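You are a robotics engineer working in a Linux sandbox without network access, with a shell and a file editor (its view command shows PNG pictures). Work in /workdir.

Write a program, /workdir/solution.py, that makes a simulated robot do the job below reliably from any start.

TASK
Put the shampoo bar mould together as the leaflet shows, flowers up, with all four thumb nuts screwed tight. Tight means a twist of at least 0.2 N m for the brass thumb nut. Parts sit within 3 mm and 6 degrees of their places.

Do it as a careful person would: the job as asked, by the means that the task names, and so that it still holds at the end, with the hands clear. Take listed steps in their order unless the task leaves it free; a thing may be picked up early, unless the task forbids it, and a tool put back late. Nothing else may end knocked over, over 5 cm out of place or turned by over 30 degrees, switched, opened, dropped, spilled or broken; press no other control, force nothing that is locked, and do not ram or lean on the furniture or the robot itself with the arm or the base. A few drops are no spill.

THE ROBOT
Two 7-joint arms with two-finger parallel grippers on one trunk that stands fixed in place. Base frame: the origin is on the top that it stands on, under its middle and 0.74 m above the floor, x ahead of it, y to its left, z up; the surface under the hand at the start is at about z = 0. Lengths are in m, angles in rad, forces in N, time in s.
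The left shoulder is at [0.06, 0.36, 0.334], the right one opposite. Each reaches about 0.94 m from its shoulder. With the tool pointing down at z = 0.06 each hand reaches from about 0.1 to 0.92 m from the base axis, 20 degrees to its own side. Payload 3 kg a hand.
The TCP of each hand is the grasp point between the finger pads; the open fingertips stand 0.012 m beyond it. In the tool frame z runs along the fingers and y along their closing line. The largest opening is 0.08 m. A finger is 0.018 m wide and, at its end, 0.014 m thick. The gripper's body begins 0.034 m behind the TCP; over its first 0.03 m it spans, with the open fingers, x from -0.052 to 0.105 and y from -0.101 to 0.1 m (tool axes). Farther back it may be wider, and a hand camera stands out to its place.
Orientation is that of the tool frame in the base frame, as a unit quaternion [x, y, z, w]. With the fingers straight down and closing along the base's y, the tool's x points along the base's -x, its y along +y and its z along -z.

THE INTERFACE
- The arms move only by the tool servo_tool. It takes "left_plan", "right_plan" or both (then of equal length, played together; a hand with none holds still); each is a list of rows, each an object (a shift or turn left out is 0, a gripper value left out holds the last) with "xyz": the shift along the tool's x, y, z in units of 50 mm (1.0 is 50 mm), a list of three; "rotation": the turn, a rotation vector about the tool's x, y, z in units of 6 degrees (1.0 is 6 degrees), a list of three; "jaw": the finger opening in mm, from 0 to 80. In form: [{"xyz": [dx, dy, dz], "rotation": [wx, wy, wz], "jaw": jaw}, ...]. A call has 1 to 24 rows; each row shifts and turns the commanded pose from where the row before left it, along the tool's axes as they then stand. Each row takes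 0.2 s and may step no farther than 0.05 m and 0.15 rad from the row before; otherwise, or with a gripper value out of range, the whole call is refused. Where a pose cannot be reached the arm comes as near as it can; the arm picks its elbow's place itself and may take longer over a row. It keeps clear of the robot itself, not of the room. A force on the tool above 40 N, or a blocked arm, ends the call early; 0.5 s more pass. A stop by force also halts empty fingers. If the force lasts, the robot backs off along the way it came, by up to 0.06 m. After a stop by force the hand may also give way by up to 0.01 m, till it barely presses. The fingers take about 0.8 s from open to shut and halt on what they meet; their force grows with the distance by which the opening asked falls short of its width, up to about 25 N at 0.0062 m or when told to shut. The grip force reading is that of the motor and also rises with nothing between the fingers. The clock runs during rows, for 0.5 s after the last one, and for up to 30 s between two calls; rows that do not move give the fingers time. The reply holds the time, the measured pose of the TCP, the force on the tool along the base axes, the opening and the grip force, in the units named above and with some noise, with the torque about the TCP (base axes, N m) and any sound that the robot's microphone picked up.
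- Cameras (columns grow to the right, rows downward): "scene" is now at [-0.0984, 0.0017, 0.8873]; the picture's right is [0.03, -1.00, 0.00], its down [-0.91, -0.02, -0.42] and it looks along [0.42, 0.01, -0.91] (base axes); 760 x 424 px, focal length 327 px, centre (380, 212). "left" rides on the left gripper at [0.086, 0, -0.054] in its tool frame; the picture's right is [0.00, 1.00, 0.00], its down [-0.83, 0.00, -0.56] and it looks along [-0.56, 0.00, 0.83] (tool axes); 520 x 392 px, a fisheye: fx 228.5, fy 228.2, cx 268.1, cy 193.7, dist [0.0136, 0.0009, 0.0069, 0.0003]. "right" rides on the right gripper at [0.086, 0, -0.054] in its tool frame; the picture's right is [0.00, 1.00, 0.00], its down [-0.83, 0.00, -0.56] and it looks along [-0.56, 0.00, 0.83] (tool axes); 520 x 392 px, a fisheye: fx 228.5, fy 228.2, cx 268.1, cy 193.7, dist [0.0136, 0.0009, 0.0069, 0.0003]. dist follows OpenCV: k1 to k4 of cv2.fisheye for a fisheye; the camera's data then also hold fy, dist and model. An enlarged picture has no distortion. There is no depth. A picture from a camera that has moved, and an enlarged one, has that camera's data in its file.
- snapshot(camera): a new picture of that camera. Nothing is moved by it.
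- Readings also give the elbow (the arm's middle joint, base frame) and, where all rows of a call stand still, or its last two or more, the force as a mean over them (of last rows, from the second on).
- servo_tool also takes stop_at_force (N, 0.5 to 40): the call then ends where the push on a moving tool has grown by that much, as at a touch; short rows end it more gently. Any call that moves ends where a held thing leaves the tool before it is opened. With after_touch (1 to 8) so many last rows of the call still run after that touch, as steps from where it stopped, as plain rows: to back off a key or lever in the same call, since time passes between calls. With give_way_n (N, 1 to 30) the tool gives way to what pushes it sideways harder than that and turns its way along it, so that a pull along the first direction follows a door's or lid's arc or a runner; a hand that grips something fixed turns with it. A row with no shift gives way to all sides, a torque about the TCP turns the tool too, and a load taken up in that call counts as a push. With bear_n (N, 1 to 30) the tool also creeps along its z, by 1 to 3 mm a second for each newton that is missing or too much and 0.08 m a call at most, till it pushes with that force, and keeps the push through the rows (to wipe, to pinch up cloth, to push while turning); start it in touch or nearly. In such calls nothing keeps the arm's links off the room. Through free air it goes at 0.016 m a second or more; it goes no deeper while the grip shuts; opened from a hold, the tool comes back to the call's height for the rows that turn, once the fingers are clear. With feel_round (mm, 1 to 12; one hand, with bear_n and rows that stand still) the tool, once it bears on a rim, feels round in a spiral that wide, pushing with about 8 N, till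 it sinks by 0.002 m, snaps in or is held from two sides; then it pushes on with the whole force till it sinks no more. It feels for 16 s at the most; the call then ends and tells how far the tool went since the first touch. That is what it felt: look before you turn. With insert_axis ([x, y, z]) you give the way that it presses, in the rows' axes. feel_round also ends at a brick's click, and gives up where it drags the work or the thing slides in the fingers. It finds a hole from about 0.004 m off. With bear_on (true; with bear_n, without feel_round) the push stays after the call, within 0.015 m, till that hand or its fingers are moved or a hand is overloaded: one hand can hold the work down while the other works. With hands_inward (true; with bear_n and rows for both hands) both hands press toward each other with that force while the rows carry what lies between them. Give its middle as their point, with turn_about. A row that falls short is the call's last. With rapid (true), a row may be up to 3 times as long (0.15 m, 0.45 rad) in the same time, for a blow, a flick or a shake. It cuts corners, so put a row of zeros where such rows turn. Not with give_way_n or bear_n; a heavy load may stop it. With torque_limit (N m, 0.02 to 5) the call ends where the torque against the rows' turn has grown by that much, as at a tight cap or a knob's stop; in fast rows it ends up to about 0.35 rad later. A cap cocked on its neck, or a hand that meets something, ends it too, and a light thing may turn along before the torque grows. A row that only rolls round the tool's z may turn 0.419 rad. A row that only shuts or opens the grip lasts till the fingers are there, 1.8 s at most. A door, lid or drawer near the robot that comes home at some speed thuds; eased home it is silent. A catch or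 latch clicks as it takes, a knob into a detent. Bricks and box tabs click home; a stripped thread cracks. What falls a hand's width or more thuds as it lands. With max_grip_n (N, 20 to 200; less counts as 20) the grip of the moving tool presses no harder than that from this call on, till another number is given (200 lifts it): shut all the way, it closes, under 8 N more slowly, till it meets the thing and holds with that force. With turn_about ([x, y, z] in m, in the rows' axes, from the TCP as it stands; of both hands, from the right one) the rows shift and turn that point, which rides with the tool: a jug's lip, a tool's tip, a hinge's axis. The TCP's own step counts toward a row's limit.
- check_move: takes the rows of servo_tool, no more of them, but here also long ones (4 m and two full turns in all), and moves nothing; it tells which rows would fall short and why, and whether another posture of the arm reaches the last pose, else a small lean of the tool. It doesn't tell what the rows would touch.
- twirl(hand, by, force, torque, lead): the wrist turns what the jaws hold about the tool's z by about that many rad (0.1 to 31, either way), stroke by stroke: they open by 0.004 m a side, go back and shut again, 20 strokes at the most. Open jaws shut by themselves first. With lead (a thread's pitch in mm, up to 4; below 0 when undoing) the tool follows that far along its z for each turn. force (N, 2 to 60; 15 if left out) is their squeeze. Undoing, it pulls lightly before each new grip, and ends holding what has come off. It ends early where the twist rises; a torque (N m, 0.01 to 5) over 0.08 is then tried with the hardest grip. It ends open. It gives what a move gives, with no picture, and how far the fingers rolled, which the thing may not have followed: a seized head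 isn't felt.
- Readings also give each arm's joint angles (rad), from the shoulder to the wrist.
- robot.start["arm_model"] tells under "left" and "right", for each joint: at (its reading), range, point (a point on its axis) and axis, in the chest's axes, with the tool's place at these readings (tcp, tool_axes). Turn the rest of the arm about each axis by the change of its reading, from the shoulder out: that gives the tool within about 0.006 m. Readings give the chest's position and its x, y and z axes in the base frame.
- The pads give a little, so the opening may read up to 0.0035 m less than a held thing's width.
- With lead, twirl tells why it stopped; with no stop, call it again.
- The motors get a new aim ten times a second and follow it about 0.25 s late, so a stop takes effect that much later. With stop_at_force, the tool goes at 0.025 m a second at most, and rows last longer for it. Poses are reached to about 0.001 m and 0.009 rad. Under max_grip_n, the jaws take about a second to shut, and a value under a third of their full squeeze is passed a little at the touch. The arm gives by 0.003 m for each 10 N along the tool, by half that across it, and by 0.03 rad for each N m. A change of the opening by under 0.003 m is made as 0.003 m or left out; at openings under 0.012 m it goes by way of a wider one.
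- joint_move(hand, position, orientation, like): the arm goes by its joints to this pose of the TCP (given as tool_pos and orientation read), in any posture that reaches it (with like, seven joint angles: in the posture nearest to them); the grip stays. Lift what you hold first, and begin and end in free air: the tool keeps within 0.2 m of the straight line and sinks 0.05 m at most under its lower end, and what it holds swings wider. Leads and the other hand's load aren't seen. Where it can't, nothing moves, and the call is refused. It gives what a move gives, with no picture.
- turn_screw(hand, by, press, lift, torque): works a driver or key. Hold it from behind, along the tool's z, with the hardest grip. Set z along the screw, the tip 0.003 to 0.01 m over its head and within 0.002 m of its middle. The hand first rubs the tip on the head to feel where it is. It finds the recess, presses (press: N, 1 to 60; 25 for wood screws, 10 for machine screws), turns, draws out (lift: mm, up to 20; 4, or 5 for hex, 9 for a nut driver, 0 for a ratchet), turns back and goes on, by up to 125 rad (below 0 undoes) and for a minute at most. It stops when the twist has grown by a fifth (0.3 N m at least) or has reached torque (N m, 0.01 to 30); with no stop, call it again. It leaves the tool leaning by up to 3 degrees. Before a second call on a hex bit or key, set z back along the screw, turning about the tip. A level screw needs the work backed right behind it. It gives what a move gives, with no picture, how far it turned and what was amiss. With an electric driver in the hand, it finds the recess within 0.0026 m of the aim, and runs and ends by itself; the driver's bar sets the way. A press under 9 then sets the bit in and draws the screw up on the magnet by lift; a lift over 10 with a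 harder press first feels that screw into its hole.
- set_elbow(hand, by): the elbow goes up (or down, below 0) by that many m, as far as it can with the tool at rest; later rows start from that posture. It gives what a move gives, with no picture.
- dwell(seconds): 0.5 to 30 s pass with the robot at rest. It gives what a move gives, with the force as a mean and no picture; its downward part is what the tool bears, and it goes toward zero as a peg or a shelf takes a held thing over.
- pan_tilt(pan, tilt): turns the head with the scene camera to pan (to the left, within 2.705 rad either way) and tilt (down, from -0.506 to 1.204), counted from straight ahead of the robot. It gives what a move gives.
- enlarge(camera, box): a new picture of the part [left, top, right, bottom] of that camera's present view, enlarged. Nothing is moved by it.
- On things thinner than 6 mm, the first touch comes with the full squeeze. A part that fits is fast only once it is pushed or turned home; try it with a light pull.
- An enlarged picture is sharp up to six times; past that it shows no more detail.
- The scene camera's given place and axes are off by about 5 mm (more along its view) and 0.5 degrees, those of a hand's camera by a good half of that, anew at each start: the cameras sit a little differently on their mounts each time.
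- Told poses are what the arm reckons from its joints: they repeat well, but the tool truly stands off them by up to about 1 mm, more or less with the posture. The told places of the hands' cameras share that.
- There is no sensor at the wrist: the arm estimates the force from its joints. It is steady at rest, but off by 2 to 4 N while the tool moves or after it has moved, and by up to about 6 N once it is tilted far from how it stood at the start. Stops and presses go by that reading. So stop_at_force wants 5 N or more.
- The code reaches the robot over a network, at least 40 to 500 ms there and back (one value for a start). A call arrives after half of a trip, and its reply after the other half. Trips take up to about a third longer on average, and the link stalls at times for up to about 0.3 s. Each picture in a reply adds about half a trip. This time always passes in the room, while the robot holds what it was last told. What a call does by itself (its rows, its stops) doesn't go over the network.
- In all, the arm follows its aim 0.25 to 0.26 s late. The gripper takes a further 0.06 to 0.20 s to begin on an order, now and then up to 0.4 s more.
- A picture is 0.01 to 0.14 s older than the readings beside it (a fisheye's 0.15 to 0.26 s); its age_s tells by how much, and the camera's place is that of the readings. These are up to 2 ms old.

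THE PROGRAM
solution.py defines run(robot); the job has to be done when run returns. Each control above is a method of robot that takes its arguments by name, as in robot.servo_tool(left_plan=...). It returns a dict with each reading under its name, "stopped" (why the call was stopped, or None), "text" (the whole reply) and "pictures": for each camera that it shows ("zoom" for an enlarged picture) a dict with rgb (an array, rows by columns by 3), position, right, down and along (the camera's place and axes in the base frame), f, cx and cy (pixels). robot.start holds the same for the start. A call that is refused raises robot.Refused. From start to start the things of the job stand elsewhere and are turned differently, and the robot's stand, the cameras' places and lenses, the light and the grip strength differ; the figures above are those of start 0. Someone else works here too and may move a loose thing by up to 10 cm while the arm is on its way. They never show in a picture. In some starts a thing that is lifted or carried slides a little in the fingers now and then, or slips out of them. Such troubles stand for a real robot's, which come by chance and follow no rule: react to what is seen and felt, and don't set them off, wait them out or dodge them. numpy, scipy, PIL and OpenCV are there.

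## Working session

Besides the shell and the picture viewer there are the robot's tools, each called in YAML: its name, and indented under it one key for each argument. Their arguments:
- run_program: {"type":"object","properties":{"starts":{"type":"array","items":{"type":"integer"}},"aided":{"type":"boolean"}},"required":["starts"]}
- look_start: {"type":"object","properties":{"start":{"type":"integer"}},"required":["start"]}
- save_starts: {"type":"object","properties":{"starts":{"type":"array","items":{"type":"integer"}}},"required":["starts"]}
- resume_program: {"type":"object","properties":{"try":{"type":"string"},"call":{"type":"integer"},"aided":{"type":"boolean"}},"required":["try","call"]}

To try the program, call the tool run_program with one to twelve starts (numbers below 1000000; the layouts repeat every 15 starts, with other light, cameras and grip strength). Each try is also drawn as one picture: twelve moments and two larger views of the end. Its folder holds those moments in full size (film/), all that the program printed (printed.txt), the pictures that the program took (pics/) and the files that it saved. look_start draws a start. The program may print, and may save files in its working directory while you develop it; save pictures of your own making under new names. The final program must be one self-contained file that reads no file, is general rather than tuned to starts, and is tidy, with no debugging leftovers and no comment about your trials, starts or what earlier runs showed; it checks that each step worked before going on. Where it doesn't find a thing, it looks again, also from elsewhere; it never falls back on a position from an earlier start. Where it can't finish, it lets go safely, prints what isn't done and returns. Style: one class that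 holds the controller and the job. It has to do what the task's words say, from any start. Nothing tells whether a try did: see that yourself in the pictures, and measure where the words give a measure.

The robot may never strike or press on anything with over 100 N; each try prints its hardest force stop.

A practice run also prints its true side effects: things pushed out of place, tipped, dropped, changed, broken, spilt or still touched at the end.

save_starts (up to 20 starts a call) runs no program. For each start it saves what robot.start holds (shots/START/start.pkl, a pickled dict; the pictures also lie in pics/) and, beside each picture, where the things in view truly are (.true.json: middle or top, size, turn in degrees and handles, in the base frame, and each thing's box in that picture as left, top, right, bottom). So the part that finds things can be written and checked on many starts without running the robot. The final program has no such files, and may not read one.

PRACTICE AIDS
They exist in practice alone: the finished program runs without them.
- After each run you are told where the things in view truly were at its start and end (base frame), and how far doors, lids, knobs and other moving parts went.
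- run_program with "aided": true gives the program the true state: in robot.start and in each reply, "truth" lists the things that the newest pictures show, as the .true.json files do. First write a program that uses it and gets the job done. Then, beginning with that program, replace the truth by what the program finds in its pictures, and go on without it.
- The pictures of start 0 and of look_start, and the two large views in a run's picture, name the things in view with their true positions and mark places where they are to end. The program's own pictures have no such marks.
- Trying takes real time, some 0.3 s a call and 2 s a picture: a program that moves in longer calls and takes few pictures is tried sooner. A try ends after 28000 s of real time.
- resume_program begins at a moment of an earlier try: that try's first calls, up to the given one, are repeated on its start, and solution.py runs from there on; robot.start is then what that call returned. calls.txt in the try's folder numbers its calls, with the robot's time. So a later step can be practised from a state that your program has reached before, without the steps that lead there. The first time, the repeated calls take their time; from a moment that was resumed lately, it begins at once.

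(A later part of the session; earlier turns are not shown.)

```bash
cd /workdir; grep -n "MISHAP" runs/013_start*/log.txt | cut -c1-330
```

```text
runs/013_start0/log.txt:322:MISHAP the clamp bar can't be fitted as it is held [('clamp bar', [0.21, 0.127, 0.085], -103.0, 4), ('clamp bar', [0.404, 0.08, 0.081], -103.0, 0)]
runs/013_start0/log.txt:420:MISHAP joint_move was refused: it found no way there; nothing moved [('brass thumb nut', [0.421, 0.153, 0.093], 169.0, 0), ('brass thumb nut', [0.384, 0.006, 0.094], 176.0, 0), ('brass thumb nut', [0.24, -0.32, 0.007], 108.0, 0), ('brass thumb nut', [0.125, -0.241, 0.007], 83.0, 0)]
runs/013_start0/log.txt:425:MISHAP joint_move was refused: it found no way there; nothing moved [('brass thumb nut', [0.421, 0.153, 0.093], 169.0, 0), ('brass thumb nut', [0.384, 0.006, 0.094], 176.0, 0), ('brass thumb nut', [0.24, -0.32, 0.007], 108.0, 0), ('brass thumb nut', [0.125, -0.241, 0.007], 83.0, 0)]
runs/013_start0/log.txt:429:MISHAP joint_move was refused: it found no way there; nothing moved [('brass thumb nut', [0.421, 0.153, 0.093], 169.0, 0), ('brass thumb nut', [0.384, 0.006, 0.094], 176.0, 0), ('brass thumb nut', [0.24, -0.32, 0.007], 108.0, 0), ('brass thumb nut', [0.125, -0.241, 0.007], 83.0, 0)]
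runs/013_start0/log.txt:433:MISHAP joint_move was refused: it found no way there; nothing moved [('brass thumb nut', [0.421, 0.153, 0.093], 169.0, 0), ('brass thumb nut', [0.384, 0.006, 0.094], 176.0, 0), ('brass thumb nut', [0.24, -0.32, 0.007], 108.0, 0), ('brass thumb nut', [0.125, -0.241, 0.007], 83.0, 0)]
runs/013_start1/log.txt:54:MISHAP the flower plate isn't in the fingers [('flower plate', [0.311, 0.116, 0.033], 96.0, 0), ('flower plate', [0.428, -0.148, 0.013], 0.0, 0)]
runs/013_start1/log.txt:348:MISHAP twirl was refused: the controller broke the call off; the robot may have moved [('brass thumb nut', [0.097, -0.019, 0.007], -63.0, 0), ('brass thumb nut', [0.371, 0.021, 0.097], 44.0, 0), ('brass thumb nut', [0.273, -0.324, 0.007], -179.0, 0), ('brass thumb nut', [0.164, -0.176, 0.007], 29.0, 0
runs/013_start1/log.txt:366:MISHAP the base isn't where it was [('brass thumb nut', [0.097, -0.019, 0.007], -63.0, 0), ('brass thumb nut', [0.372, 0.022, 0.2], -173.0, 30), ('brass thumb nut', [0.273, -0.324, 0.007], -179.0, 0), ('brass thumb nut', [0.164, -0.176, 0.007], 29.0, 0)]
runs/013_start13/log.txt:55:MISHAP the hand was held up on its way [('flower plate', [0.302, 0.096, 0.033], 154.0, 0), ('flower plate', [0.428, -0.148, 0.013], 0.0, 0)]
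runs/013_start13/log.txt:303:MISHAP the hand was held up on its way [('clamp bar', [0.225, 0.165, 0.08], -117.0, 0), ('clamp bar', [0.277, -0.186, 0.014], -81.0, 0)]
runs/013_start13/log.txt:371:MISHAP the thumb nut isn't where it was [('brass thumb nut', [0.191, 0.095, 0.093], 126.0, 0), ('brass thumb nut', [0.233, -0.11, 0.015], 175.0, 0), ('brass thumb nut', [0.242, -0.226, 0.015], 79.0, 0), ('brass thumb nut', [0.096, -0.159, 0.007], 34.0, 0)]
runs/013_start13/log.txt:399:MISHAP the thumb nut isn't where it was [('brass thumb nut', [0.191, 0.095, 0.093], 126.0, 0), ('brass thumb nut', [0.231, -0.06, 0.015], 180.0, 0), ('brass thumb nut', [0.242, -0.226, 0.015], 79.0, 0), ('brass thumb nut', [0.096, -0.159, 0.007], 34.0, 0)]
runs/013_start13/log.txt:426:MISHAP twirl was refused: the controller broke the call off; the robot may have moved [('brass thumb nut', [0.191, 0.095, 0.093], 127.0, 0), ('brass thumb nut', [0.257, 0.232, 0.095], 72.0, 0), ('brass thumb nut', [0.242, -0.226, 0.015], 79.0, 0), ('brass thumb nut', [0.096, -0.159, 0.007], 34.0, 0)]
runs/013_start16/log.txt:92:MISHAP the flower plate doesn't go in [('flower plate', [0.311, 0.116, 0.033], 97.0, 0), ('flower plate', [0.258, 0.108, 0.042], 96.0, 0)]
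runs/013_start16/log.txt:99:MISHAP no flower plate is found that can be taken [('flower plate', [0.311, 0.116, 0.033], 97.0, 0), ('flower plate', [0.258, 0.109, 0.033], 96.0, 0)]
runs/013_start16/log.txt:101:MISHAP no flower plate is found that can be taken [('flower plate', [0.311, 0.116, 0.033], 97.0, 0), ('flower plate', [0.258, 0.109, 0.033], 96.0, 0)]
runs/013_start16/log.txt:103:MISHAP no flower plate is found that can be taken [('flower plate', [0.311, 0.116, 0.033], 97.0, 0), ('flower plate', [0.258, 0.109, 0.033], 96.0, 0)]
runs/013_start2/log.txt:268:MISHAP the short divider doesn't go in [('short divider', [0.283, 0.138, 0.058], -180.0, 2), ('short divider', [0.378, -0.252, 0.026], 0.0, 0)]
runs/013_start2/log.txt:328:MISHAP the short divider doesn't go in [('short divider', [0.283, 0.138, 0.057], -180.0, 1), ('short divider', [0.378, -0.252, 0.026], 0.0, 0)]
runs/013_start2/log.txt:385:MISHAP the short divider doesn't go in [('short divider', [0.284, 0.138, 0.057], -180.0, 1), ('short divider', [0.378, -0.252, 0.026], 0.0, 0)]
runs/013_start2/log.txt:445:MISHAP the short divider doesn't go in [('short divider', [0.283, 0.138, 0.056], -180.0, 1), ('short divider', [0.378, -0.252, 0.026], 0.0, 0)]
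runs/013_start3/log.txt:354:MISHAP joint_move was refused: it found no way there; nothing moved [('brass thumb nut', [0.135, -0.047, 0.007], -92.0, 0), ('brass thumb nut', [0.214, -0.125, 0.015], 72.0, 0), ('brass thumb nut', [0.251, -0.285, 0.015], -4.0, 0), ('brass thumb nut', [0.213, -0.191, 0.015], -146.0, 0)]
runs/013_start3/log.txt:376:MISHAP joint_move was refused: it found no way there; nothing moved [('brass thumb nut', [0.391, -0.02, 0.015], -90.0, 0), ('brass thumb nut', [0.214, -0.125, 0.015], 72.0, 0), ('brass thumb nut', [0.251, -0.285, 0.015], -4.0, 0), ('brass thumb nut', [0.213, -0.191, 0.015], -146.0, 0)]
runs/013_start3/log.txt:398:MISHAP joint_move was refused: it found no way there; nothing moved [('brass thumb nut', [0.39, -0.02, 0.015], -90.0, 0), ('brass thumb nut', [0.214, -0.125, 0.015], 72.0, 0), ('brass thumb nut', [0.251, -0.285, 0.015], -4.0, 0), ('brass thumb nut', [0.213, -0.191, 0.015], -146.0, 0)]
runs/013_start3/log.txt:420:MISHAP joint_move was refused: it found no way there; nothing moved [('brass thumb nut', [0.391, -0.021, 0.015], -90.0, 0), ('brass thumb nut', [0.214, -0.125, 0.015], 72.0, 0), ('brass thumb nut', [0.251, -0.285, 0.015], -4.0, 0), ('brass thumb nut', [0.213, -0.191, 0.015], -146.0, 0)]
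runs/013_start5/log.txt:364:MISHAP twirl was refused: the controller broke the call off; the robot may have moved [('brass thumb nut', [0.231, 0.159, 0.112], 81.0, 1), ('brass thumb nut', [0.172, -0.134, 0.007], 0.0, 0), ('brass thumb nut', [0.279, -0.339, 0.015], 39.0, 0), ('brass thumb nut', [0.119, -0.213, 0.007], 18.0, 0)]
runs/013_start9/log.txt:51:MISHAP the flower plate isn't where it was [('flower plate', [0.317, 0.088, 0.033], -179.0, 0), ('flower plate', [0.433, -0.091, 0.013], 25.0, 0)]
runs/013_start9/log.txt:349:MISHAP the clamp bar can't be fitted as it is held [('clamp bar', [0.417, 0.117, 0.206], -89.0, 5), ('clamp bar', [0.217, 0.114, 0.081], -89.0, 0)]
runs/013_start9/log.txt:399:MISHAP the clamp bar doesn't go in [('clamp bar', [0.417, 0.117, 0.09], -89.0, 0), ('clamp bar', [0.217, 0.114, 0.081], -89.0, 0)]
```

```bash
cd /workdir; echo S1; sed -n 44,58p runs/013_start1/log.txt | cut -c1-230; echo S13; sed -n 44,60p runs/013_start13/log.txt | cut -c1-260; echo S13b; sed -n 292,305p runs/013_start13/log.txt | cut -c1-260; echo S16; sed -n 52,92p runs/013_start16/log.txt | cut -c1-200
```

```text
S1
FILL flower plate filled 1 real 114 s
TAKE flower plate [ 428. -148.    8.    0.    0.    0.] left grip [  0.   0.  17. 180.   0.   0.] roll 0 cost 12.2 open 53/57 drop 6.0
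  36 59.6s servo r [310.1 114.8 210.4  96.3   0.2   0. ] w 61.6 F [-0.5 -1.3 -2.4] T [0.15, 0.01, -0.06]  
  37 62.6s joint r [ 419.8 -410.1  593.7  -10.2    0.2    0.2] w 61.6 F [ 0.  -1.2 -2.9] T [0.07, 0.1, 0.06]  
  38 66.4s joint l [ 428.1 -147.7  210.1 -180.     0.1    0.1] w 80.1 F [ 0.9  0.8 -0.2] T [0.01, -0.08, -0.09]  
  39 68.1s servo l [ 428.1 -148.2   85.1 -180.     0.1    0.1] w 61.1 F [ 0.1  0.8 -0.7] T [-0.12, -0.08, 0.04]  
    fit#17 v[12] flower plate [ 428.3 -147.9    8.9   -0.1   -0.2   -0. ] d [ 0.3  0.1  0.9 -0.  -0.2 -0.1] sup 0.95 n 252 truth-est [-0.3 -0.1 -0.7] yaw 0.1 tilt 0
  41 69.6s servo l [ 428.4 -148.1   51.2 -180.     0.1    0.1] w 53.0 F [-1.   1.4  0.8] T [-0.19, -0.2, 0.17]  
  42 71.5s servo l [ 428.2 -148.1   25.7 -180.     0.1    0.1] w 53.0 F [0.8 1.6 1. ] T [-0.05, -0.01, 0.17] {'stop_at_force': 8} 
  43 72.9s servo l [ 428.2 -148.1   25.8 -180.     0.1    0.1] w 0.0 F [0.8 1.6 1. ] T [-0.06, -0.01, 0.16]  
MISHAP the flower plate isn't in the fingers [('flower plate', [0.311, 0.116, 0.033], 96.0, 0), ('flower plate', [0.428, -0.148, 0.013], 0.0, 0)]
FILL flower plate filled 1 real 57 s
  44 74.4s servo l [ 428.1 -148.1   25.7 -180.     0.1    0.1] w 55.9 F [0.8 1.6 1. ] T [-0.06, -0.01, 0.16]  
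  45 75.8s servo l [ 428.5 -148.3   86.  -180.     0.1    0.1] w 55.9 F [-1.2  2.3  1. ] T [-0.23, -0.11, 0.04]  
  46 77.1s servo l [ 428.2 -147.6  210.2 -180.     0.1    0.1] w 55.9 F [ 0.6 -0.9 -0.4] T [-0.02, -0.13, -0.01]  
S13
    fit#16 v[11] flower plate [301.4  95.9  28.5 -26.5  -0.    0.3] d [-0.2  0.2  1.1  0.2 -0.1 -0.1] sup 0.89 n 172 truth-est [ 0.7  0.1 -0.3] yaw 0.5 tilt 0
FILL flower plate filled 1 real 130 s
TAKE flower plate [ 428. -148.    8.    0.    0.    0.] left grip [ 0.  0. 17.  0.  0.  0.] roll 0 cost 11.3 open 53/62 drop 6.0
  37 60.5s servo l [300.8  96.4 210.5 -26.2   0.1  -0.1] w 62.4 F [-1.3  0.2  0.4] T [-0.14, -0.18, -0.1]  
  38 62.8s joint l [ 428.4 -148.3  209.7   -0.1    0.     0. ] w 62.4 F [-0.8  1.1  2.1] T [-0.21, -0.1, -0.08]  
  39 64.3s servo l [ 428.1 -148.2   85.4   -0.1    0.     0.1] w 62.4 F [-0.5  1.5  1.6] T [-0.3, -0.06, 0.05]  
    fit#17 v[12] flower plate [ 427.2 -148.     8.5    0.1    0.    -0.1] d [-0.8 -0.   0.5 -0.1  0.   0.1] sup 0.97 n 207 truth-est [ 0.8  0.  -0.3] yaw -0.1 tilt 0
  41 65.7s servo l [ 427.4 -148.4   50.6   -0.1    0.     0.1] w 53.5 F [-0.9  0.1  1.4] T [-0.18, -0.08, 0.1]  
  42 67.2s servo l [ 427.4 -148.    26.    -0.1    0.     0.1] w 53.5 F [-0.1  0.1  0.7] T [-0.14, 0.0, 0.02] {'stop_at_force': 8} 
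  43 68.7s servo l [ 427.3 -148.    26.1   -0.1    0.     0. ] w 47.5 F [-0.1 -0.1  0.7] T [-0.15, 0.04, 0.03]  
  44 69.8s servo l [ 427.7 -148.2   41.2   -0.1   -0.1   -0.1] w 30.7 F [-0.6  0.2  0.6] T [-0.14, -0.16, -0.03] {'stop_at_force': 15} STOP stopped in row 4 (left hand): the held thing left the tool; the commanded pose is now the measured one
MISHAP the hand was held up on its way [('flower plate', [0.302, 0.096, 0.033], 154.0, 0), ('flower plate', [0.428, -0.148, 0.013], 0.0, 0)]
FILL flower plate filled 1 real 52 s
  45 71.2s servo l [ 427.5 -148.    40.7   -0.1   -0.1    0. ] w 56.1 F [ 0.1 -0.4  0.4] T [-0.07, -0.03, -0.03]  
  46 72.5s servo l [ 427.4 -148.1  101.2   -0.1   -0.1    0. ] w 56.1 F [-0.7  0.2  0.5] T [-0.13, -0.16, -0.05]  
  47 73.7s servo l [ 426.7 -148.   210.3   -0.1   -0.1   -0.1] w 56.1 F [ 0.8  1.  -0.3] T [-0.22, -0.01, 0.02]  
  48 76.3s joint l [419.4 410.1 594.    9.8  -0.1   0.1] w 56.1 F [-0.1 -0.1 -0.7] T [-0.03, -0.02, -0.09]  
S13b
  229 323.3s servo l [ 222.3  160.9  154.6 -116.7   25.4   -0.1] w 34.0 F [ 0.3 -0.8  0.4] T [-0.04, 0.04, -0.13]  
    fit#97 v[57] base [314.4 120.9   8.4 -26.5  -0.1  -0. ] d [ 0.3  0.4  0.2 -0.1 -0.   0. ] sup 0.71 n 903 truth-est [-0.4 -0.9 34.9] yaw 0.5 tilt 0
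    fit#98 v[57] clamp bar [225.1 165.2  74.6  63.5  -0.5  -0.2] d [ 0.3 -0.5  0.5  0.5 -0.3  0.1] sup 0.87 n 183 truth-est [-0.  -0.2 -0.6] yaw -0.5 tilt 0
FILL clamp bar filled 10 real 114 s
TAKE clamp bar [ 308. -150.    8.  -90.    0.    0.] left grip [ 0.  0. 17.  0.  0.  0.] roll 0 cost 4.0 open 34/34 drop 0.0
  231 325.2s servo l [ 221.9  160.4  210.4 -116.7   25.     0.1] w 34.0 F [ 1.  -0.5  0.4] T [0.09, -0.02, -0.13]  
  232 327.3s joint l [ 307.5 -150.4  209.7  -90.    -0.1    0.1] w 34.0 F [0.5 0.  2.6] T [-0.17, 0.01, 0.0]  
  233 328.9s servo l [ 308.  -150.2   85.3  -90.     0.     0.2] w 42.2 F [-0.6  1.1  1.5] T [-0.3, -0.19, -0.03]  
    fit#99 v[58] clamp bar [ 297.8 -153.3    7.7  -88.3   -0.1   -0.8] d [-10.2  -3.3  -0.3  -0.1   0.8   1.7] sup 0.82 n 273 truth-est [-20.8 -32.7   0.3] yaw 7.3 tilt 0
  235 330.2s servo l [ 298.4 -153.4   49.4  -88.2    0.1   -0.9] w 34.0 F [0.  0.5 0.5] T [-0.18, -0.09, 0.14]  
  236 332.0s servo l [ 298.6 -153.7   31.7  -88.2    0.1   -0.9] w 34.0 F [-1.   0.2  2.3] T [-0.15, -0.09, 0.01] {'stop_at_force': 8} STOP stopped in row 6 (left hand): the force on the tool changed by as much as was asked; the commanded pose now lies on the 
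MISHAP the hand was held up on its way [('clamp bar', [0.225, 0.165, 0.08], -117.0, 0), ('clamp bar', [0.277, -0.186, 0.014], -81.0, 0)]
FILL clamp bar filled 10 real 32 s
  237 333.3s servo l [ 297.9 -153.3  209.7  -88.2   -0.1   -0.8] w 34.0 F [ 0.2  1.  -0.8] T [-0.17, 0.0, -0.1]  
S16
  42 72.8s servo l [ 428.2 -147.4   26.4 -179.7    0.3    0.1] w 52.9 F [ 1.  -0.7  0.8] T [-0.02, 0.09, 0.06] {'stop_at_force': 8} 
  43 74.4s servo l [ 428.2 -147.4   25.7 -179.7    0.3    0.1] w 47.7 F [0.8 0.  0.8] T [-0.12, -0.04, 0.12]  
  44 76.0s servo l [ 428.2 -147.3   40.8 -179.7    0.3    0.1] w 47.7 F [-0.4 -1.7 -1.1] T [0.11, -0.05, -0.12] {'stop_at_force': 15} 
  45 77.1s servo l [ 428.2 -147.4   86.  -179.7    0.3    0.1] w 47.7 F [ 0.7 -0.3 -1.5] T [0.07, 0.04, -0.14]  
  46 78.4s servo l [ 428.6 -147.1  210.2 -179.7    0.3    0.1] w 47.7 F [ 1.4 -0.1 -0.7] T [0.05, -0.01, -0.05]  
  47 81.5s joint l [258.1 109.5 210.1 -83.8   0.2  -0.2] w 47.7 F [ 2.1 -1.6  0. ] T [0.2, 0.25, 0.01]  
    fit#18 v[13] base [284.  112.5   8.   96.9   0.   -0. ] d [-1.1  0.5 -0.2 -0.  -0.   0.5] sup 0.74 n 222 truth-est [ 0.  -0.5 35.2] yaw 0.1 tilt 0
    fit#19 v[13] flower plate [257.9 109.6 192.8  96.2   0.2   0. ] d [ 0.1 -0.2  0.3  0.1 -0.4 -0. ] sup 0.67 n 204 truth-est [ 0.1 -0.6 -0.6] yaw -0.2 tilt 0
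  49 83.8s servo l [257.  109.3  62.2 -83.4   0.1  -0.1] w 47.7 F [ 1.3 -1.5  0.1] T [0.11, 0.07, 0.08]  
    fit#20 v[14] base [284.2 112.4   8.4  96.9   0.   -0. ] d [ 0.2 -0.1  0.2 -0.  -0.   0. ] sup 0.77 n 322 truth-est [-0.2 -0.4 34.9] yaw 0.1 tilt 0
    fit#21 v[14] flower plate [256.8 110.1  45.1  96.7   0.4   0. ] d [ 0.7  0.  -0.2  0.  -0.2 -0. ] sup 0.66 n 180 truth-est [ 0.2 -1.2 -0.9] yaw -0.7 tilt 0
  51 85.2s servo l [258.1 108.4  58.7 -83.4   0.7  -0. ] w 47.7 F [-0.6 -0.5 -0.4] T [0.01, -0.08, 0.09]  
  52 86.5s servo l [258.2 108.3  54.3 -83.4   0.7  -0.1] w 47.7 F [-0.4 -0.8 -0.3] T [-0.02, -0.02, 0.08] {'stop_at_force': 9} STOP stopped in row 2 (left hand): the force on the tool changed by as mu
    fit#22 v[15] base [284.5 112.5   8.1  96.9   0.   -0.1] d [ 0.3  0.  -0.1 -0.  -0.1  0.1] sup 0.77 n 300 truth-est [-0.5 -0.5 35.1] yaw 0.1 tilt 0
    fit#23 v[15] flower plate [257.9 109.3  37.4  96.7   0.2   0. ] d [-0.  -0.  -0.3  0.  -0.2 -0. ] sup 0.74 n 180 truth-est [ 0.1 -1.3 -0.2] yaw -0.7 tilt 0
  54 87.9s servo l [257.7 108.6  61.1 -83.4   0.7  -0.1] w 47.7 F [ 1.  -1.3 -2.1] T [0.19, 0.08, -0.03]  
  55 89.0s servo l [257.7 108.5  61.  -83.4   0.7  -0. ] w 47.7 F [ 1.  -1.4 -2.1] T [0.19, 0.08, -0.03]  
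    fit#24 v[16] base [284.4 112.2   8.2  96.9   0.    0.1] d [-0.1 -0.2  0.  -0.   0.  -0.1] sup 0.75 n 291 truth-est [-0.4 -0.2 35. ] yaw 0.1 tilt 0
    fit#25 v[16] flower plate [257.4 109.5  44.1  96.8   0.2   0.1] d [ 0.   0.   0.1  0.1 -0.1 -0. ] sup 0.64 n 181 truth-est [ 0.6 -0.5  0.1] yaw -0.8 tilt 0
  57 90.4s servo l [257.7 108.6  58.7 -83.4   0.7  -0. ] w 47.7 F [ 0.3 -1.8  1. ] T [0.11, 0.01, -0.01]  
  58 91.8s servo l [257.9 108.3  54.2 -83.4   0.7  -0. ] w 47.7 F [-0.3 -0.4  1.9] T [0.01, -0.08, 0.16] {'stop_at_force': 9} STOP stopped in row 2 (left hand): the force on the tool changed by as muc
    fit#26 v[17] base [284.2 112.6   8.4  97.    0.   -0.1] d [-0.2  0.4  0.2 -0.  -0.1  0.1] sup 0.77 n 299 truth-est [-0.2 -0.6 34.8] yaw 0.0 tilt 0
    fit#27 v[17] flower plate [257.7 109.3  37.3  96.8   0.1   0.1] d [-0.1  0.  -0.1  0.   0.1 -0. ] sup 0.74 n 180 truth-est [ 0.3 -1.3 -0.1] yaw -0.8 tilt 0
  60 93.2s servo l [258.1 108.3  61.4 -83.4   0.7  -0. ] w 47.7 F [ 0.5 -0.6 -1.9] T [-0.05, 0.05, 0.01]  
  61 94.3s servo l [258.  108.2  62.2 -83.4   0.6   0.4] w 47.7 F [ 0.1  0.2 -1.4] T [-0.07, -0.03, -0.04]  
    fit#28 v[18] base [284.5 112.3   8.5  96.9   0.    0.1] d [ 0.4 -0.3  0.3 -0.1  0.1 -0.1] sup 0.75 n 282 truth-est [-0.6 -0.3 34.8] yaw 0.1 tilt 0
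    fit#29 v[18] flower plate [257.9 109.3  45.3  96.8   0.3  -0.3] d [ 0.2 -0.   0.   0.  -0.1 -0. ] sup 0.65 n 182 truth-est [ 0.2 -1.4 -0.1] yaw -0.8 tilt 0
  63 95.7s servo l [257.9 108.2  58.7 -83.3   0.7   0.4] w 47.7 F [ 0.8 -1.6 -0.9] T [0.13, 0.08, 0.16]  
  64 97.0s servo l [257.9 108.3  53.9 -83.3   0.7   0.4] w 47.7 F [-0.4  0.  -0.1] T [-0.01, -0.01, 0.16] {'stop_at_force': 9} STOP stopped in row 2 (left hand): the force on the tool changed by as mu
    fit#30 v[19] base [284.4 112.5   8.3  97.    0.   -0.1] d [-0.2  0.2  0.1 -0.  -0.1  0.1] sup 0.78 n 299 truth-est [-0.4 -0.5 34.9] yaw 0.0 tilt 0
    fit#31 v[19] flower plate [257.8 108.8  37.   96.8   0.   -0.4] d [-0.7  0.   0.  -0.   0.2 -0. ] sup 0.74 n 180 truth-est [ 0.2 -0.8 -0.8] yaw 0.2 tilt 0
  66 98.4s servo l [257.9 108.1  61.8 -83.4   0.6   0.4] w 47.7 F [ 1.1 -0.3 -0.8] T [0.03, 0.11, 0.01]  
  67 99.5s servo l [257.9 108.1  61.6 -83.4   0.6   0.4] w 47.7 F [ 1.  -0.3 -0.7] T [0.04, 0.1, 0.0]  
    fit#32 v[20] base [284.4 112.2   8.4  96.9   0.    0.1] d [ 0.  -0.3  0.2 -0.   0.1 -0.1] sup 0.73 n 281 truth-est [-0.4 -0.2 34.9] yaw 0.1 tilt 0
    fit#33 v[20] flower plate [257.7 109.3  44.7  96.8   0.3  -0.3] d [ 0.7 -0.  -0.   0.  -0.2  0. ] sup 0.66 n 182 truth-est [ 0.3 -1.3 -0.5] yaw -0.8 tilt 0
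  69 100.9s servo l [258.2 108.4  59.2 -83.3   0.7   0.4] w 47.7 F [ 0.6 -0.8  0. ] T [0.04, 0.13, 0.04]  
  70 102.3s servo l [258.3 108.2  54.1 -83.4   0.6   0.4] w 47.7 F [ 0.9 -0.3 -1.3] T [-0.02, 0.02, 0.12] {'stop_at_force': 9} STOP stopped in row 2 (left hand): the force on the tool changed by as mu
    fit#34 v[21] base [284.7 112.4   8.3  97.    0.   -0. ] d [ 0.3  0.2  0.1 -0.  -0.   0.1] sup 0.78 n 299 truth-est [-0.7 -0.4 35. ] yaw 0.0 tilt 0
    fit#35 v[21] flower plate [258.2 108.6  37.3  96.8   0.   -0.4] d [-0.7  0.  -0.  -0.1  0.2 -0. ] sup 0.73 n 205 truth-est [-0.2 -0.6 -0.1] yaw -0.8 tilt 0
  72 103.7s servo l [257.8 108.4  61.  -83.3   0.7   0.4] w 47.7 F [ 0.2 -1.1 -0.8] T [0.12, -0.03, -0.07]  
MISHAP the flower plate doesn't go in [('flower plate', [0.311, 0.116, 0.033], 97.0, 0), ('flower plate', [0.258, 0.108, 0.042], 96.0, 0)]
```

```bash
cd /workdir; echo S2; sed -n 222,268p runs/013_start2/log.txt | cut -c1-200; echo S0; sed -n 300,324p runs/013_start0/log.txt | cut -c1-200; cat runs/013_start1/printed.txt | tail -30
```

```text
S2
  172 240.5s servo r [283.3 111.1 211.5  89.9   0.3  -0.6] w 18.0 F [ 1.1 -0.8  2.1] T [-0.02, 0.14, -0.1]  
  173 243.4s joint r [ 419.7 -410.   593.9   -9.9    0.     0.2] w 18.0 F [ 1.2 -0.6  2.4] T [-0.07, 0.06, -0.09]  
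  174 247.1s joint l [ 350.6 -205.1  209.7 -179.9   -0.2   -0.1] w 25.9 F [0.3 0.3 1.4] T [0.2, -0.08, -0.13]  
  175 248.5s servo l [ 350.8 -204.6  102.7 -179.9    0.    -0.1] w 25.9 F [-1.7  1.3 -0.2] T [0.04, -0.4, -0.11]  
    fit#79 v[46] short divider [ 378.4 -204.     8.    -0.1   -0.1   -0.1] d [ 0.4  1.  -0.  -0.1 -0.1 -0.1] sup 0.99 n 163 truth-est [-0.3 -1.   0.5] yaw 0.1 tilt 0
  177 249.9s servo l [ 351.1 -204.    67.5 -179.9    0.     0. ] w 18.0 F [-1.   0.5  1. ] T [-0.06, -0.32, -0.28]  
  178 251.7s servo l [ 351.5 -204.    42.6 -179.9    0.    -0.1] w 18.0 F [-0.6  0.5  1.3] T [0.0, -0.24, -0.05] {'stop_at_force': 8} 
  179 252.7s servo l [ 351.5 -204.    42.6  180.     0.     0. ] w 3.2 F [-0.8  0.   1.7] T [0.05, -0.24, -0.05]  
  180 254.1s servo l [ 351.5 -204.    57.8 -179.9    0.    -0.1] w 3.2 F [ 0.5  0.  -0.3] T [0.01, -0.12, -0.15] {'stop_at_force': 15} 
  181 255.1s servo l [ 351.3 -203.9  102.7  180.     0.    -0.1] w 3.2 F [-0.2 -0.2  0. ] T [-0.03, -0.22, -0.13]  
  182 256.3s servo l [ 351.5 -203.5  210.3 -179.9    0.    -0.1] w 3.2 F [ 0.4 -0.1  0.9] T [0.14, -0.1, -0.01]  
  183 260.8s joint l [310.4 138.2 209.7  -0.3  -0.2   0.2] w 3.2 F [ 1.   0.8 -0.5] T [-0.04, -0.04, -0.03]  
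    fit#80 v[47] base [282.6 110.2   7.7 -90.3   0.1  -0. ] d [-0.5 -1.1 -0.5  0.1  0.  -0.2] sup 0.77 n 931 truth-est [ 0.4 -0.2 35.6] yaw 0.3 tilt 0
    fit#81 v[47] short divider [283.6 138.1 174.  179.4  -0.   -0.8] d [-0.1 -0.4  0.6 -0.6  0.2  0.2] sup 0.93 n 148 truth-est [0.4 0.2 1.5] yaw 0.6 tilt 0
  185 262.7s servo l [309.  138.1 116.1   0.1  -0.3  -0.7] w 3.2 F [-1.7  1.2  0.5] T [-0.01, -0.36, -0.13]  
    fit#82 v[48] base [283.2 109.1   8.5 -90.2   0.1   0.1] d [ 0.7 -1.   0.3  0.1 -0.1  0.1] sup 0.78 n 1186 truth-est [-0.2  0.9 34.7] yaw 0.2 tilt 0
    fit#83 v[48] short divider [282.2 136.8  83.1 179.8   0.1   0.3] d [ 0.1 -0.5 -2.8  0.3 -0.1  0.1] sup 0.96 n 148 truth-est [-0.2  0.1 -1.6] yaw 0.2 tilt 1
  187 263.9s servo l [310.3 136.9 111.1   0.1  -0.2  -0.2] w 3.2 F [-0.6  0.3 -0.2] T [0.01, -0.32, -0.17]  
  188 266.5s servo l [309.9 137.2  72.7   0.1  -0.1  -0.2] w 3.2 F [0.1 0.9 0.1] T [-0.11, -0.23, -0.06] {'stop_at_force': 9} STOP stopped in row 9 (left hand): the force on the tool changed by as muc
    fit#84 v[49] base [282.8 109.8   8.5 -90.2   0.2   0.1] d [-0.5  0.6  0.3  0.2 -0.1 -0. ] sup 0.78 n 1031 truth-est [ 0.3  0.3 34.8] yaw 0.2 tilt 0
    fit#85 v[49] short divider [283.5 136.3  40.1 179.7   1.4  -0.3] d [-0.5  0.1 -0.3 -0.1 -1.5  0. ] sup 0.97 n 132 truth-est [-0.1  0.8 -1.6] yaw 0.3 tilt 0
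  190 268.4s servo l [309.9 137.4 113.3   0.1  -0.1  -0.2] w 3.2 F [-0.8  1.2 -0.1] T [-0.12, -0.24, -0.16]  
  191 269.4s servo l [310.1 137.4 113.1   0.1   1.3   0. ] w 3.2 F [-0.4  1.6  0.3] T [-0.13, -0.25, -0.14]  
    fit#86 v[50] base [282.8 109.8   8.3 -90.2   0.2   0.1] d [ 0.1 -0.   0.1  0.2 -0.1 -0. ] sup 0.79 n 1278 truth-est [ 0.2  0.3 34.9] yaw 0.2 tilt 0
    fit#87 v[50] short divider [283.2 136.4  82.6 179.6   0.6  -0.4] d [-0.2 -0.1 -1.5  0.  -0.6  0.1] sup 0.92 n 149 truth-est [ 0.   0.7 -3.1] yaw 0.4 tilt 1
  193 270.6s servo l [310.1 138.5 107.6   0.1   1.8  -0.1] w 3.2 F [-0.9  1.7  0.4] T [-0.05, -0.32, -0.03]  
  194 273.0s servo l [310.2 137.6  73.5   0.1   1.7  -0.1] w 3.2 F [1.  1.2 0.6] T [0.0, -0.17, -0.28] {'stop_at_force': 9} STOP stopped in row 9 (left hand): the force on the tool changed by as much 
    fit#88 v[51] base [282.7 110.1   8.3 -90.2   0.2   0.1] d [-0.2  0.3  0.1  0.2 -0.1  0. ] sup 0.80 n 1147 truth-est [ 0.3 -0.  34.9] yaw 0.2 tilt 0
    fit#89 v[51] short divider [283.2 136.6  43.1 179.8   0.3  -0.3] d [-0.2  0.1  0.1 -0.1 -0.2 -0.2] sup 0.95 n 91 truth-est [-0.1  0.5 -3.6] yaw 0.2 tilt 2
  196 274.8s servo l [309.6 138.4 111.6   0.1   1.8  -0.1] w 3.2 F [ 0.1  1.1 -0.3] T [-0.14, -0.17, -0.36]  
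  197 275.8s servo l [310.  138.2 111.9   0.1   1.8  -0.1] w 3.2 F [-0.3  1.6  0. ] T [-0.1, -0.28, -0.25]  
    fit#90 v[52] base [282.9 110.    8.2 -90.2   0.1   0.3] d [ 0.2 -0.1  0.   0.1 -0.3 -0. ] sup 0.78 n 1274 truth-est [ 0.1  0.  35. ] yaw 0.2 tilt 0
    fit#91 v[52] short divider [283.2 137.1  82.  179.7   0.6  -0.3] d [-0.2 -0.1 -0.5  0.  -0.4  0.2] sup 0.94 n 150 truth-est [ 0.   0.9 -3.5] yaw 0.3 tilt 2
  199 276.9s servo l [309.7 138.3 107.6   0.1   1.8  -0.1] w 3.2 F [-0.4  0.9 -1.5] T [-0.08, -0.19, -0.12]  
  200 279.4s servo l [310.2 137.9  73.4   0.1   1.8  -0.1] w 3.2 F [-1.   2.   0.5] T [-0.11, -0.31, -0.09] {'stop_at_force': 9} STOP stopped in row 9 (left hand): the force on the tool changed by as 
    fit#92 v[53] base [282.9 110.    8.4 -90.2   0.2  -0. ] d [ 0.  -0.   0.2  0.2  0.   0. ] sup 0.81 n 1135 truth-est [ 0.1  0.1 34.9] yaw 0.2 tilt 0
    fit#93 v[53] short divider [283.7 136.8  43.4 179.7   1.3  -0.2] d [-0.4  0.   0.1  0.  -0.7 -0. ] sup 0.96 n 136 truth-est [-0.3  1.2 -3.9] yaw 0.3 tilt 1
  202 281.1s servo l [309.6 138.5 110.4   0.1   2.3  -0.2] w 3.2 F [0.3 0.7 0.5] T [-0.04, -0.23, -0.08]  
  203 282.1s servo l [310.4 137.6 110.3   0.    3.2   0. ] w 3.2 F [ 0.3  0.9 -0.5] T [0.08, -0.17, -0.08]  
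    fit#94 v[54] base [282.9 110.2   8.2 -90.1   0.1   0. ] d [-0.1  0.2 -0.   0.1 -0.   0. ] sup 0.80 n 1267 truth-est [ 0.1 -0.2 35.1] yaw 0.1 tilt 0
    fit#95 v[54] short divider [283.3 136.6  81.2 179.6   0.   -0.3] d [-0.1 -0.  -0.2  0.  -0.1  0. ] sup 0.95 n 149 truth-est [-0.3  0.5 -3.7] yaw 0.4 tilt 3
  205 283.3s servo l [310.  138.4 107.1   0.    3.2   0. ] w 3.2 F [0.3 0.1 0.7] T [0.04, -0.2, -0.13]  
  206 285.7s servo l [310.7 138.4  74.2   0.    3.2   0. ] w 3.2 F [-1.5  0.5  0.4] T [0.04, -0.38, -0.11] {'stop_at_force': 9} STOP stopped in row 9 (left hand): the force on the tool changed by as m
    fit#96 v[55] base [282.9 110.2   8.6 -90.2   0.2   0.1] d [ 0.1  0.   0.4  0.2 -0.1 -0. ] sup 0.78 n 1148 truth-est [ 0.1 -0.2 34.6] yaw 0.2 tilt 0
    fit#97 v[55] short divider [283.7 137.5  44.2 179.8   0.1  -0.4] d [-0.1  0.1  1.   0.  -0.1 -0.2] sup 0.95 n 92 truth-est [-0.7  0.6 -3.7] yaw 0.2 tilt 2
  208 287.5s servo l [310.4 138.3 111.    0.    3.2   0. ] w 3.2 F [-0.4 -0.1 -1.3] T [0.12, -0.23, -0.2]  
MISHAP the short divider doesn't go in [('short divider', [0.283, 0.138, 0.058], -180.0, 2), ('short divider', [0.378, -0.252, 0.026], 0.0, 0)]
S0
FILL clamp bar filled 10 real 114 s
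TAKE clamp bar [458. 498.   8. -18.   0.   0.] left grip [ 2.5  0.  18.6  0.  12.   0. ] roll 0 cost 5.0 open 34/34 drop 0.0
  233 361.2s servo l [ 404.2   81.5  209.7 -103.4   -0.2    0. ] w 33.7 F [-0.3  0.7 -1. ] T [0.01, -0.17, -0.08]  
  234 363.6s joint l [472.1 494.  209.5 -18.1  12.   -0. ] w 33.7 F [ 0.7 -0.4 -1.8] T [0.08, -0.01, 0.11]  
  235 365.4s servo l [472.2 493.1  85.6 -18.1  12.   -0. ] w 41.6 F [-0.8  0.2 -2.3] T [-0.06, 0.06, 0.17]  
    fit#108 v[62] clamp bar [458.  497.9   7.6 -17.9  -0.4  -0. ] d [-0.  -0.1 -0.4 -0.1 -0.4  0.1] sup 0.94 n 220 truth-est [0.1 0.  0.4] yaw -0.1 tilt 0
  237 367.2s servo l [464.7 495.7  50.2 -17.9  11.6   0. ] w 33.7 F [-0.4 -0.1 -1.2] T [-0.02, -0.03, 0.13]  
  238 369.3s servo l [459.8 497.4  26.3 -18.   11.6   0.1] w 33.7 F [-0.3 -1.1 -1. ] T [0.19, 0.01, 0.13] {'stop_at_force': 8} 
  239 370.6s servo l [459.8 497.3  26.4 -18.   11.6   0.1] w 19.6 F [-0.3 -1.2 -1.1] T [0.17, -0.06, 0.12]  
  240 372.2s servo l [463.4 496.7  40.7 -17.9  11.6   0. ] w 19.6 F [-0.2 -0.5 -4.9] T [0.08, 0.05, 0.03] {'stop_at_force': 15} 
  241 373.4s servo l [471.7 493.3  85.4 -18.   11.6   0. ] w 19.6 F [ 0.9  0.7 -3.9] T [-0.01, 0.13, -0.04]  
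  242 374.8s servo l [471.2 493.2 209.4 -17.9  11.6   0. ] w 19.6 F [-1.1  0.2 -3.4] T [0.17, 0.05, 0.03]  
  243 377.9s joint l [ 208.9  125.   209.9 -103.3   12.    -0.2] w 19.6 F [ 1.8 -0.1 -2.4] T [0.03, 0.26, 0.13]  
    fit#109 v[63] base [307.6 103.8   8.5 166.5   0.    0.1] d [ 0.8 -0.6  0.3 -0.1 -0.  -0.2] sup 0.80 n 690 truth-est [-0.6  0.2 34.7] yaw 0.5 tilt 0
    fit#110 v[63] clamp bar [ 209.2  127.4  191.2 -103.3   -0.    -0.1] d [-0.1 -0.3  0.  -0.1 -0.   0.1] sup 0.81 n 128 truth-est [-0.2 -0.4 -0.2] yaw 0.3 tilt 0
  245 380.2s servo l [ 210.1  125.4  124.4 -103.2   12.    -0.2] w 19.6 F [ 0.3  0.2 -2.4] T [-0.07, 0.08, 0.03]  
    fit#111 v[64] base [307.4 103.9   8.5 166.5   0.1   0. ] d [-0.2  0.   0.3 -0.1 -0.   0. ] sup 0.80 n 792 truth-est [-0.4  0.1 34.7] yaw 0.5 tilt 0
    fit#112 v[64] clamp bar [ 210.3  127.8  106.1 -103.2    0.6   -0. ] d [ 0.1 -0.  -0.4  0.   0.7 -0.1] sup 0.77 n 130 truth-est [-0.3 -0.7 -0.1] yaw 0.2 tilt 0
  247 381.9s servo l [ 210.   125.5  121.2 -103.6   11.2    0.1] w 19.6 F [ 0.6  0.9 -1.9] T [-0.11, 0.16, 0.11]  
  248 384.1s servo l [ 209.5  125.    97.3 -103.4   11.3    0.1] w 19.6 F [ 1.4 -0.2 -1.7] T [-0.12, 0.05, 0.16] {'stop_at_force': 9} STOP stopped in row 6 (left hand): the force on the tool changed b
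    fit#113 v[65] base [307.2 103.9   8.6 166.5   0.    0. ] d [-0.2  0.   0.4 -0.  -0.  -0. ] sup 0.80 n 684 truth-est [-0.2  0.1 34.6] yaw 0.5 tilt 0
    fit#114 v[65] clamp bar [ 209.8  127.5   79.6 -103.5    4.3    0.2] d [ 0.5 -0.  -0.6  0.   4.3  0. ] sup 0.82 n 135 truth-est [ 0.3 -0.1 -0.6] yaw 0.5 tilt 4
MISHAP the clamp bar can't be fitted as it is held [('clamp bar', [0.21, 0.127, 0.085], -103.0, 4), ('clamp bar', [0.404, 0.08, 0.081], -103.0, 0)]
FILL clamp bar filled 10 real 117 s
  250 386.1s servo l [ 209.7  125.7  209.3 -103.5   11.4    0. ] w 19.6 F [-0.3  0.5 -3.4] T [-0.14, -0.03, -0.06]  
mishap at call 43 the flower plate isn't in the fingers
mishap at call 271 twirl was refused: the controller broke the call off; the robot may have moved
mishap at call 287 the base isn't where it was
imeError: the base isn't where it was

During handling of the above exception, another exception occurred:

Traceback (most recent call last):
  File "solution.py", line 1174, in run
    job.work()
    ~~~~~~~~^^
  File "solution.py", line 1095, in work
    self.recover(seat)
    ~~~~~~~~~~~~^^^^^^
  File "solution.py", line 1078, in recover
    self.stage(plan)
    ~~~~~~~~~~^^^^^^
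  File "solution.py", line 979, in stage
    self.reach(hand, shifted(plan.put.tool, 0.04 * UP), rest=1)
    ~~~~~~~~~~^^^^^^^^^^^^^^^^^^^^^^^^^^^^^^^^^^^^^^^^^^^^^^^^^
  File "solution.py", line 693, in reach
    raise RuntimeError("the hand was held up on its way")
RuntimeError: the hand was held up on its way

filled 11 calls 289 views 69 time 560.9
```

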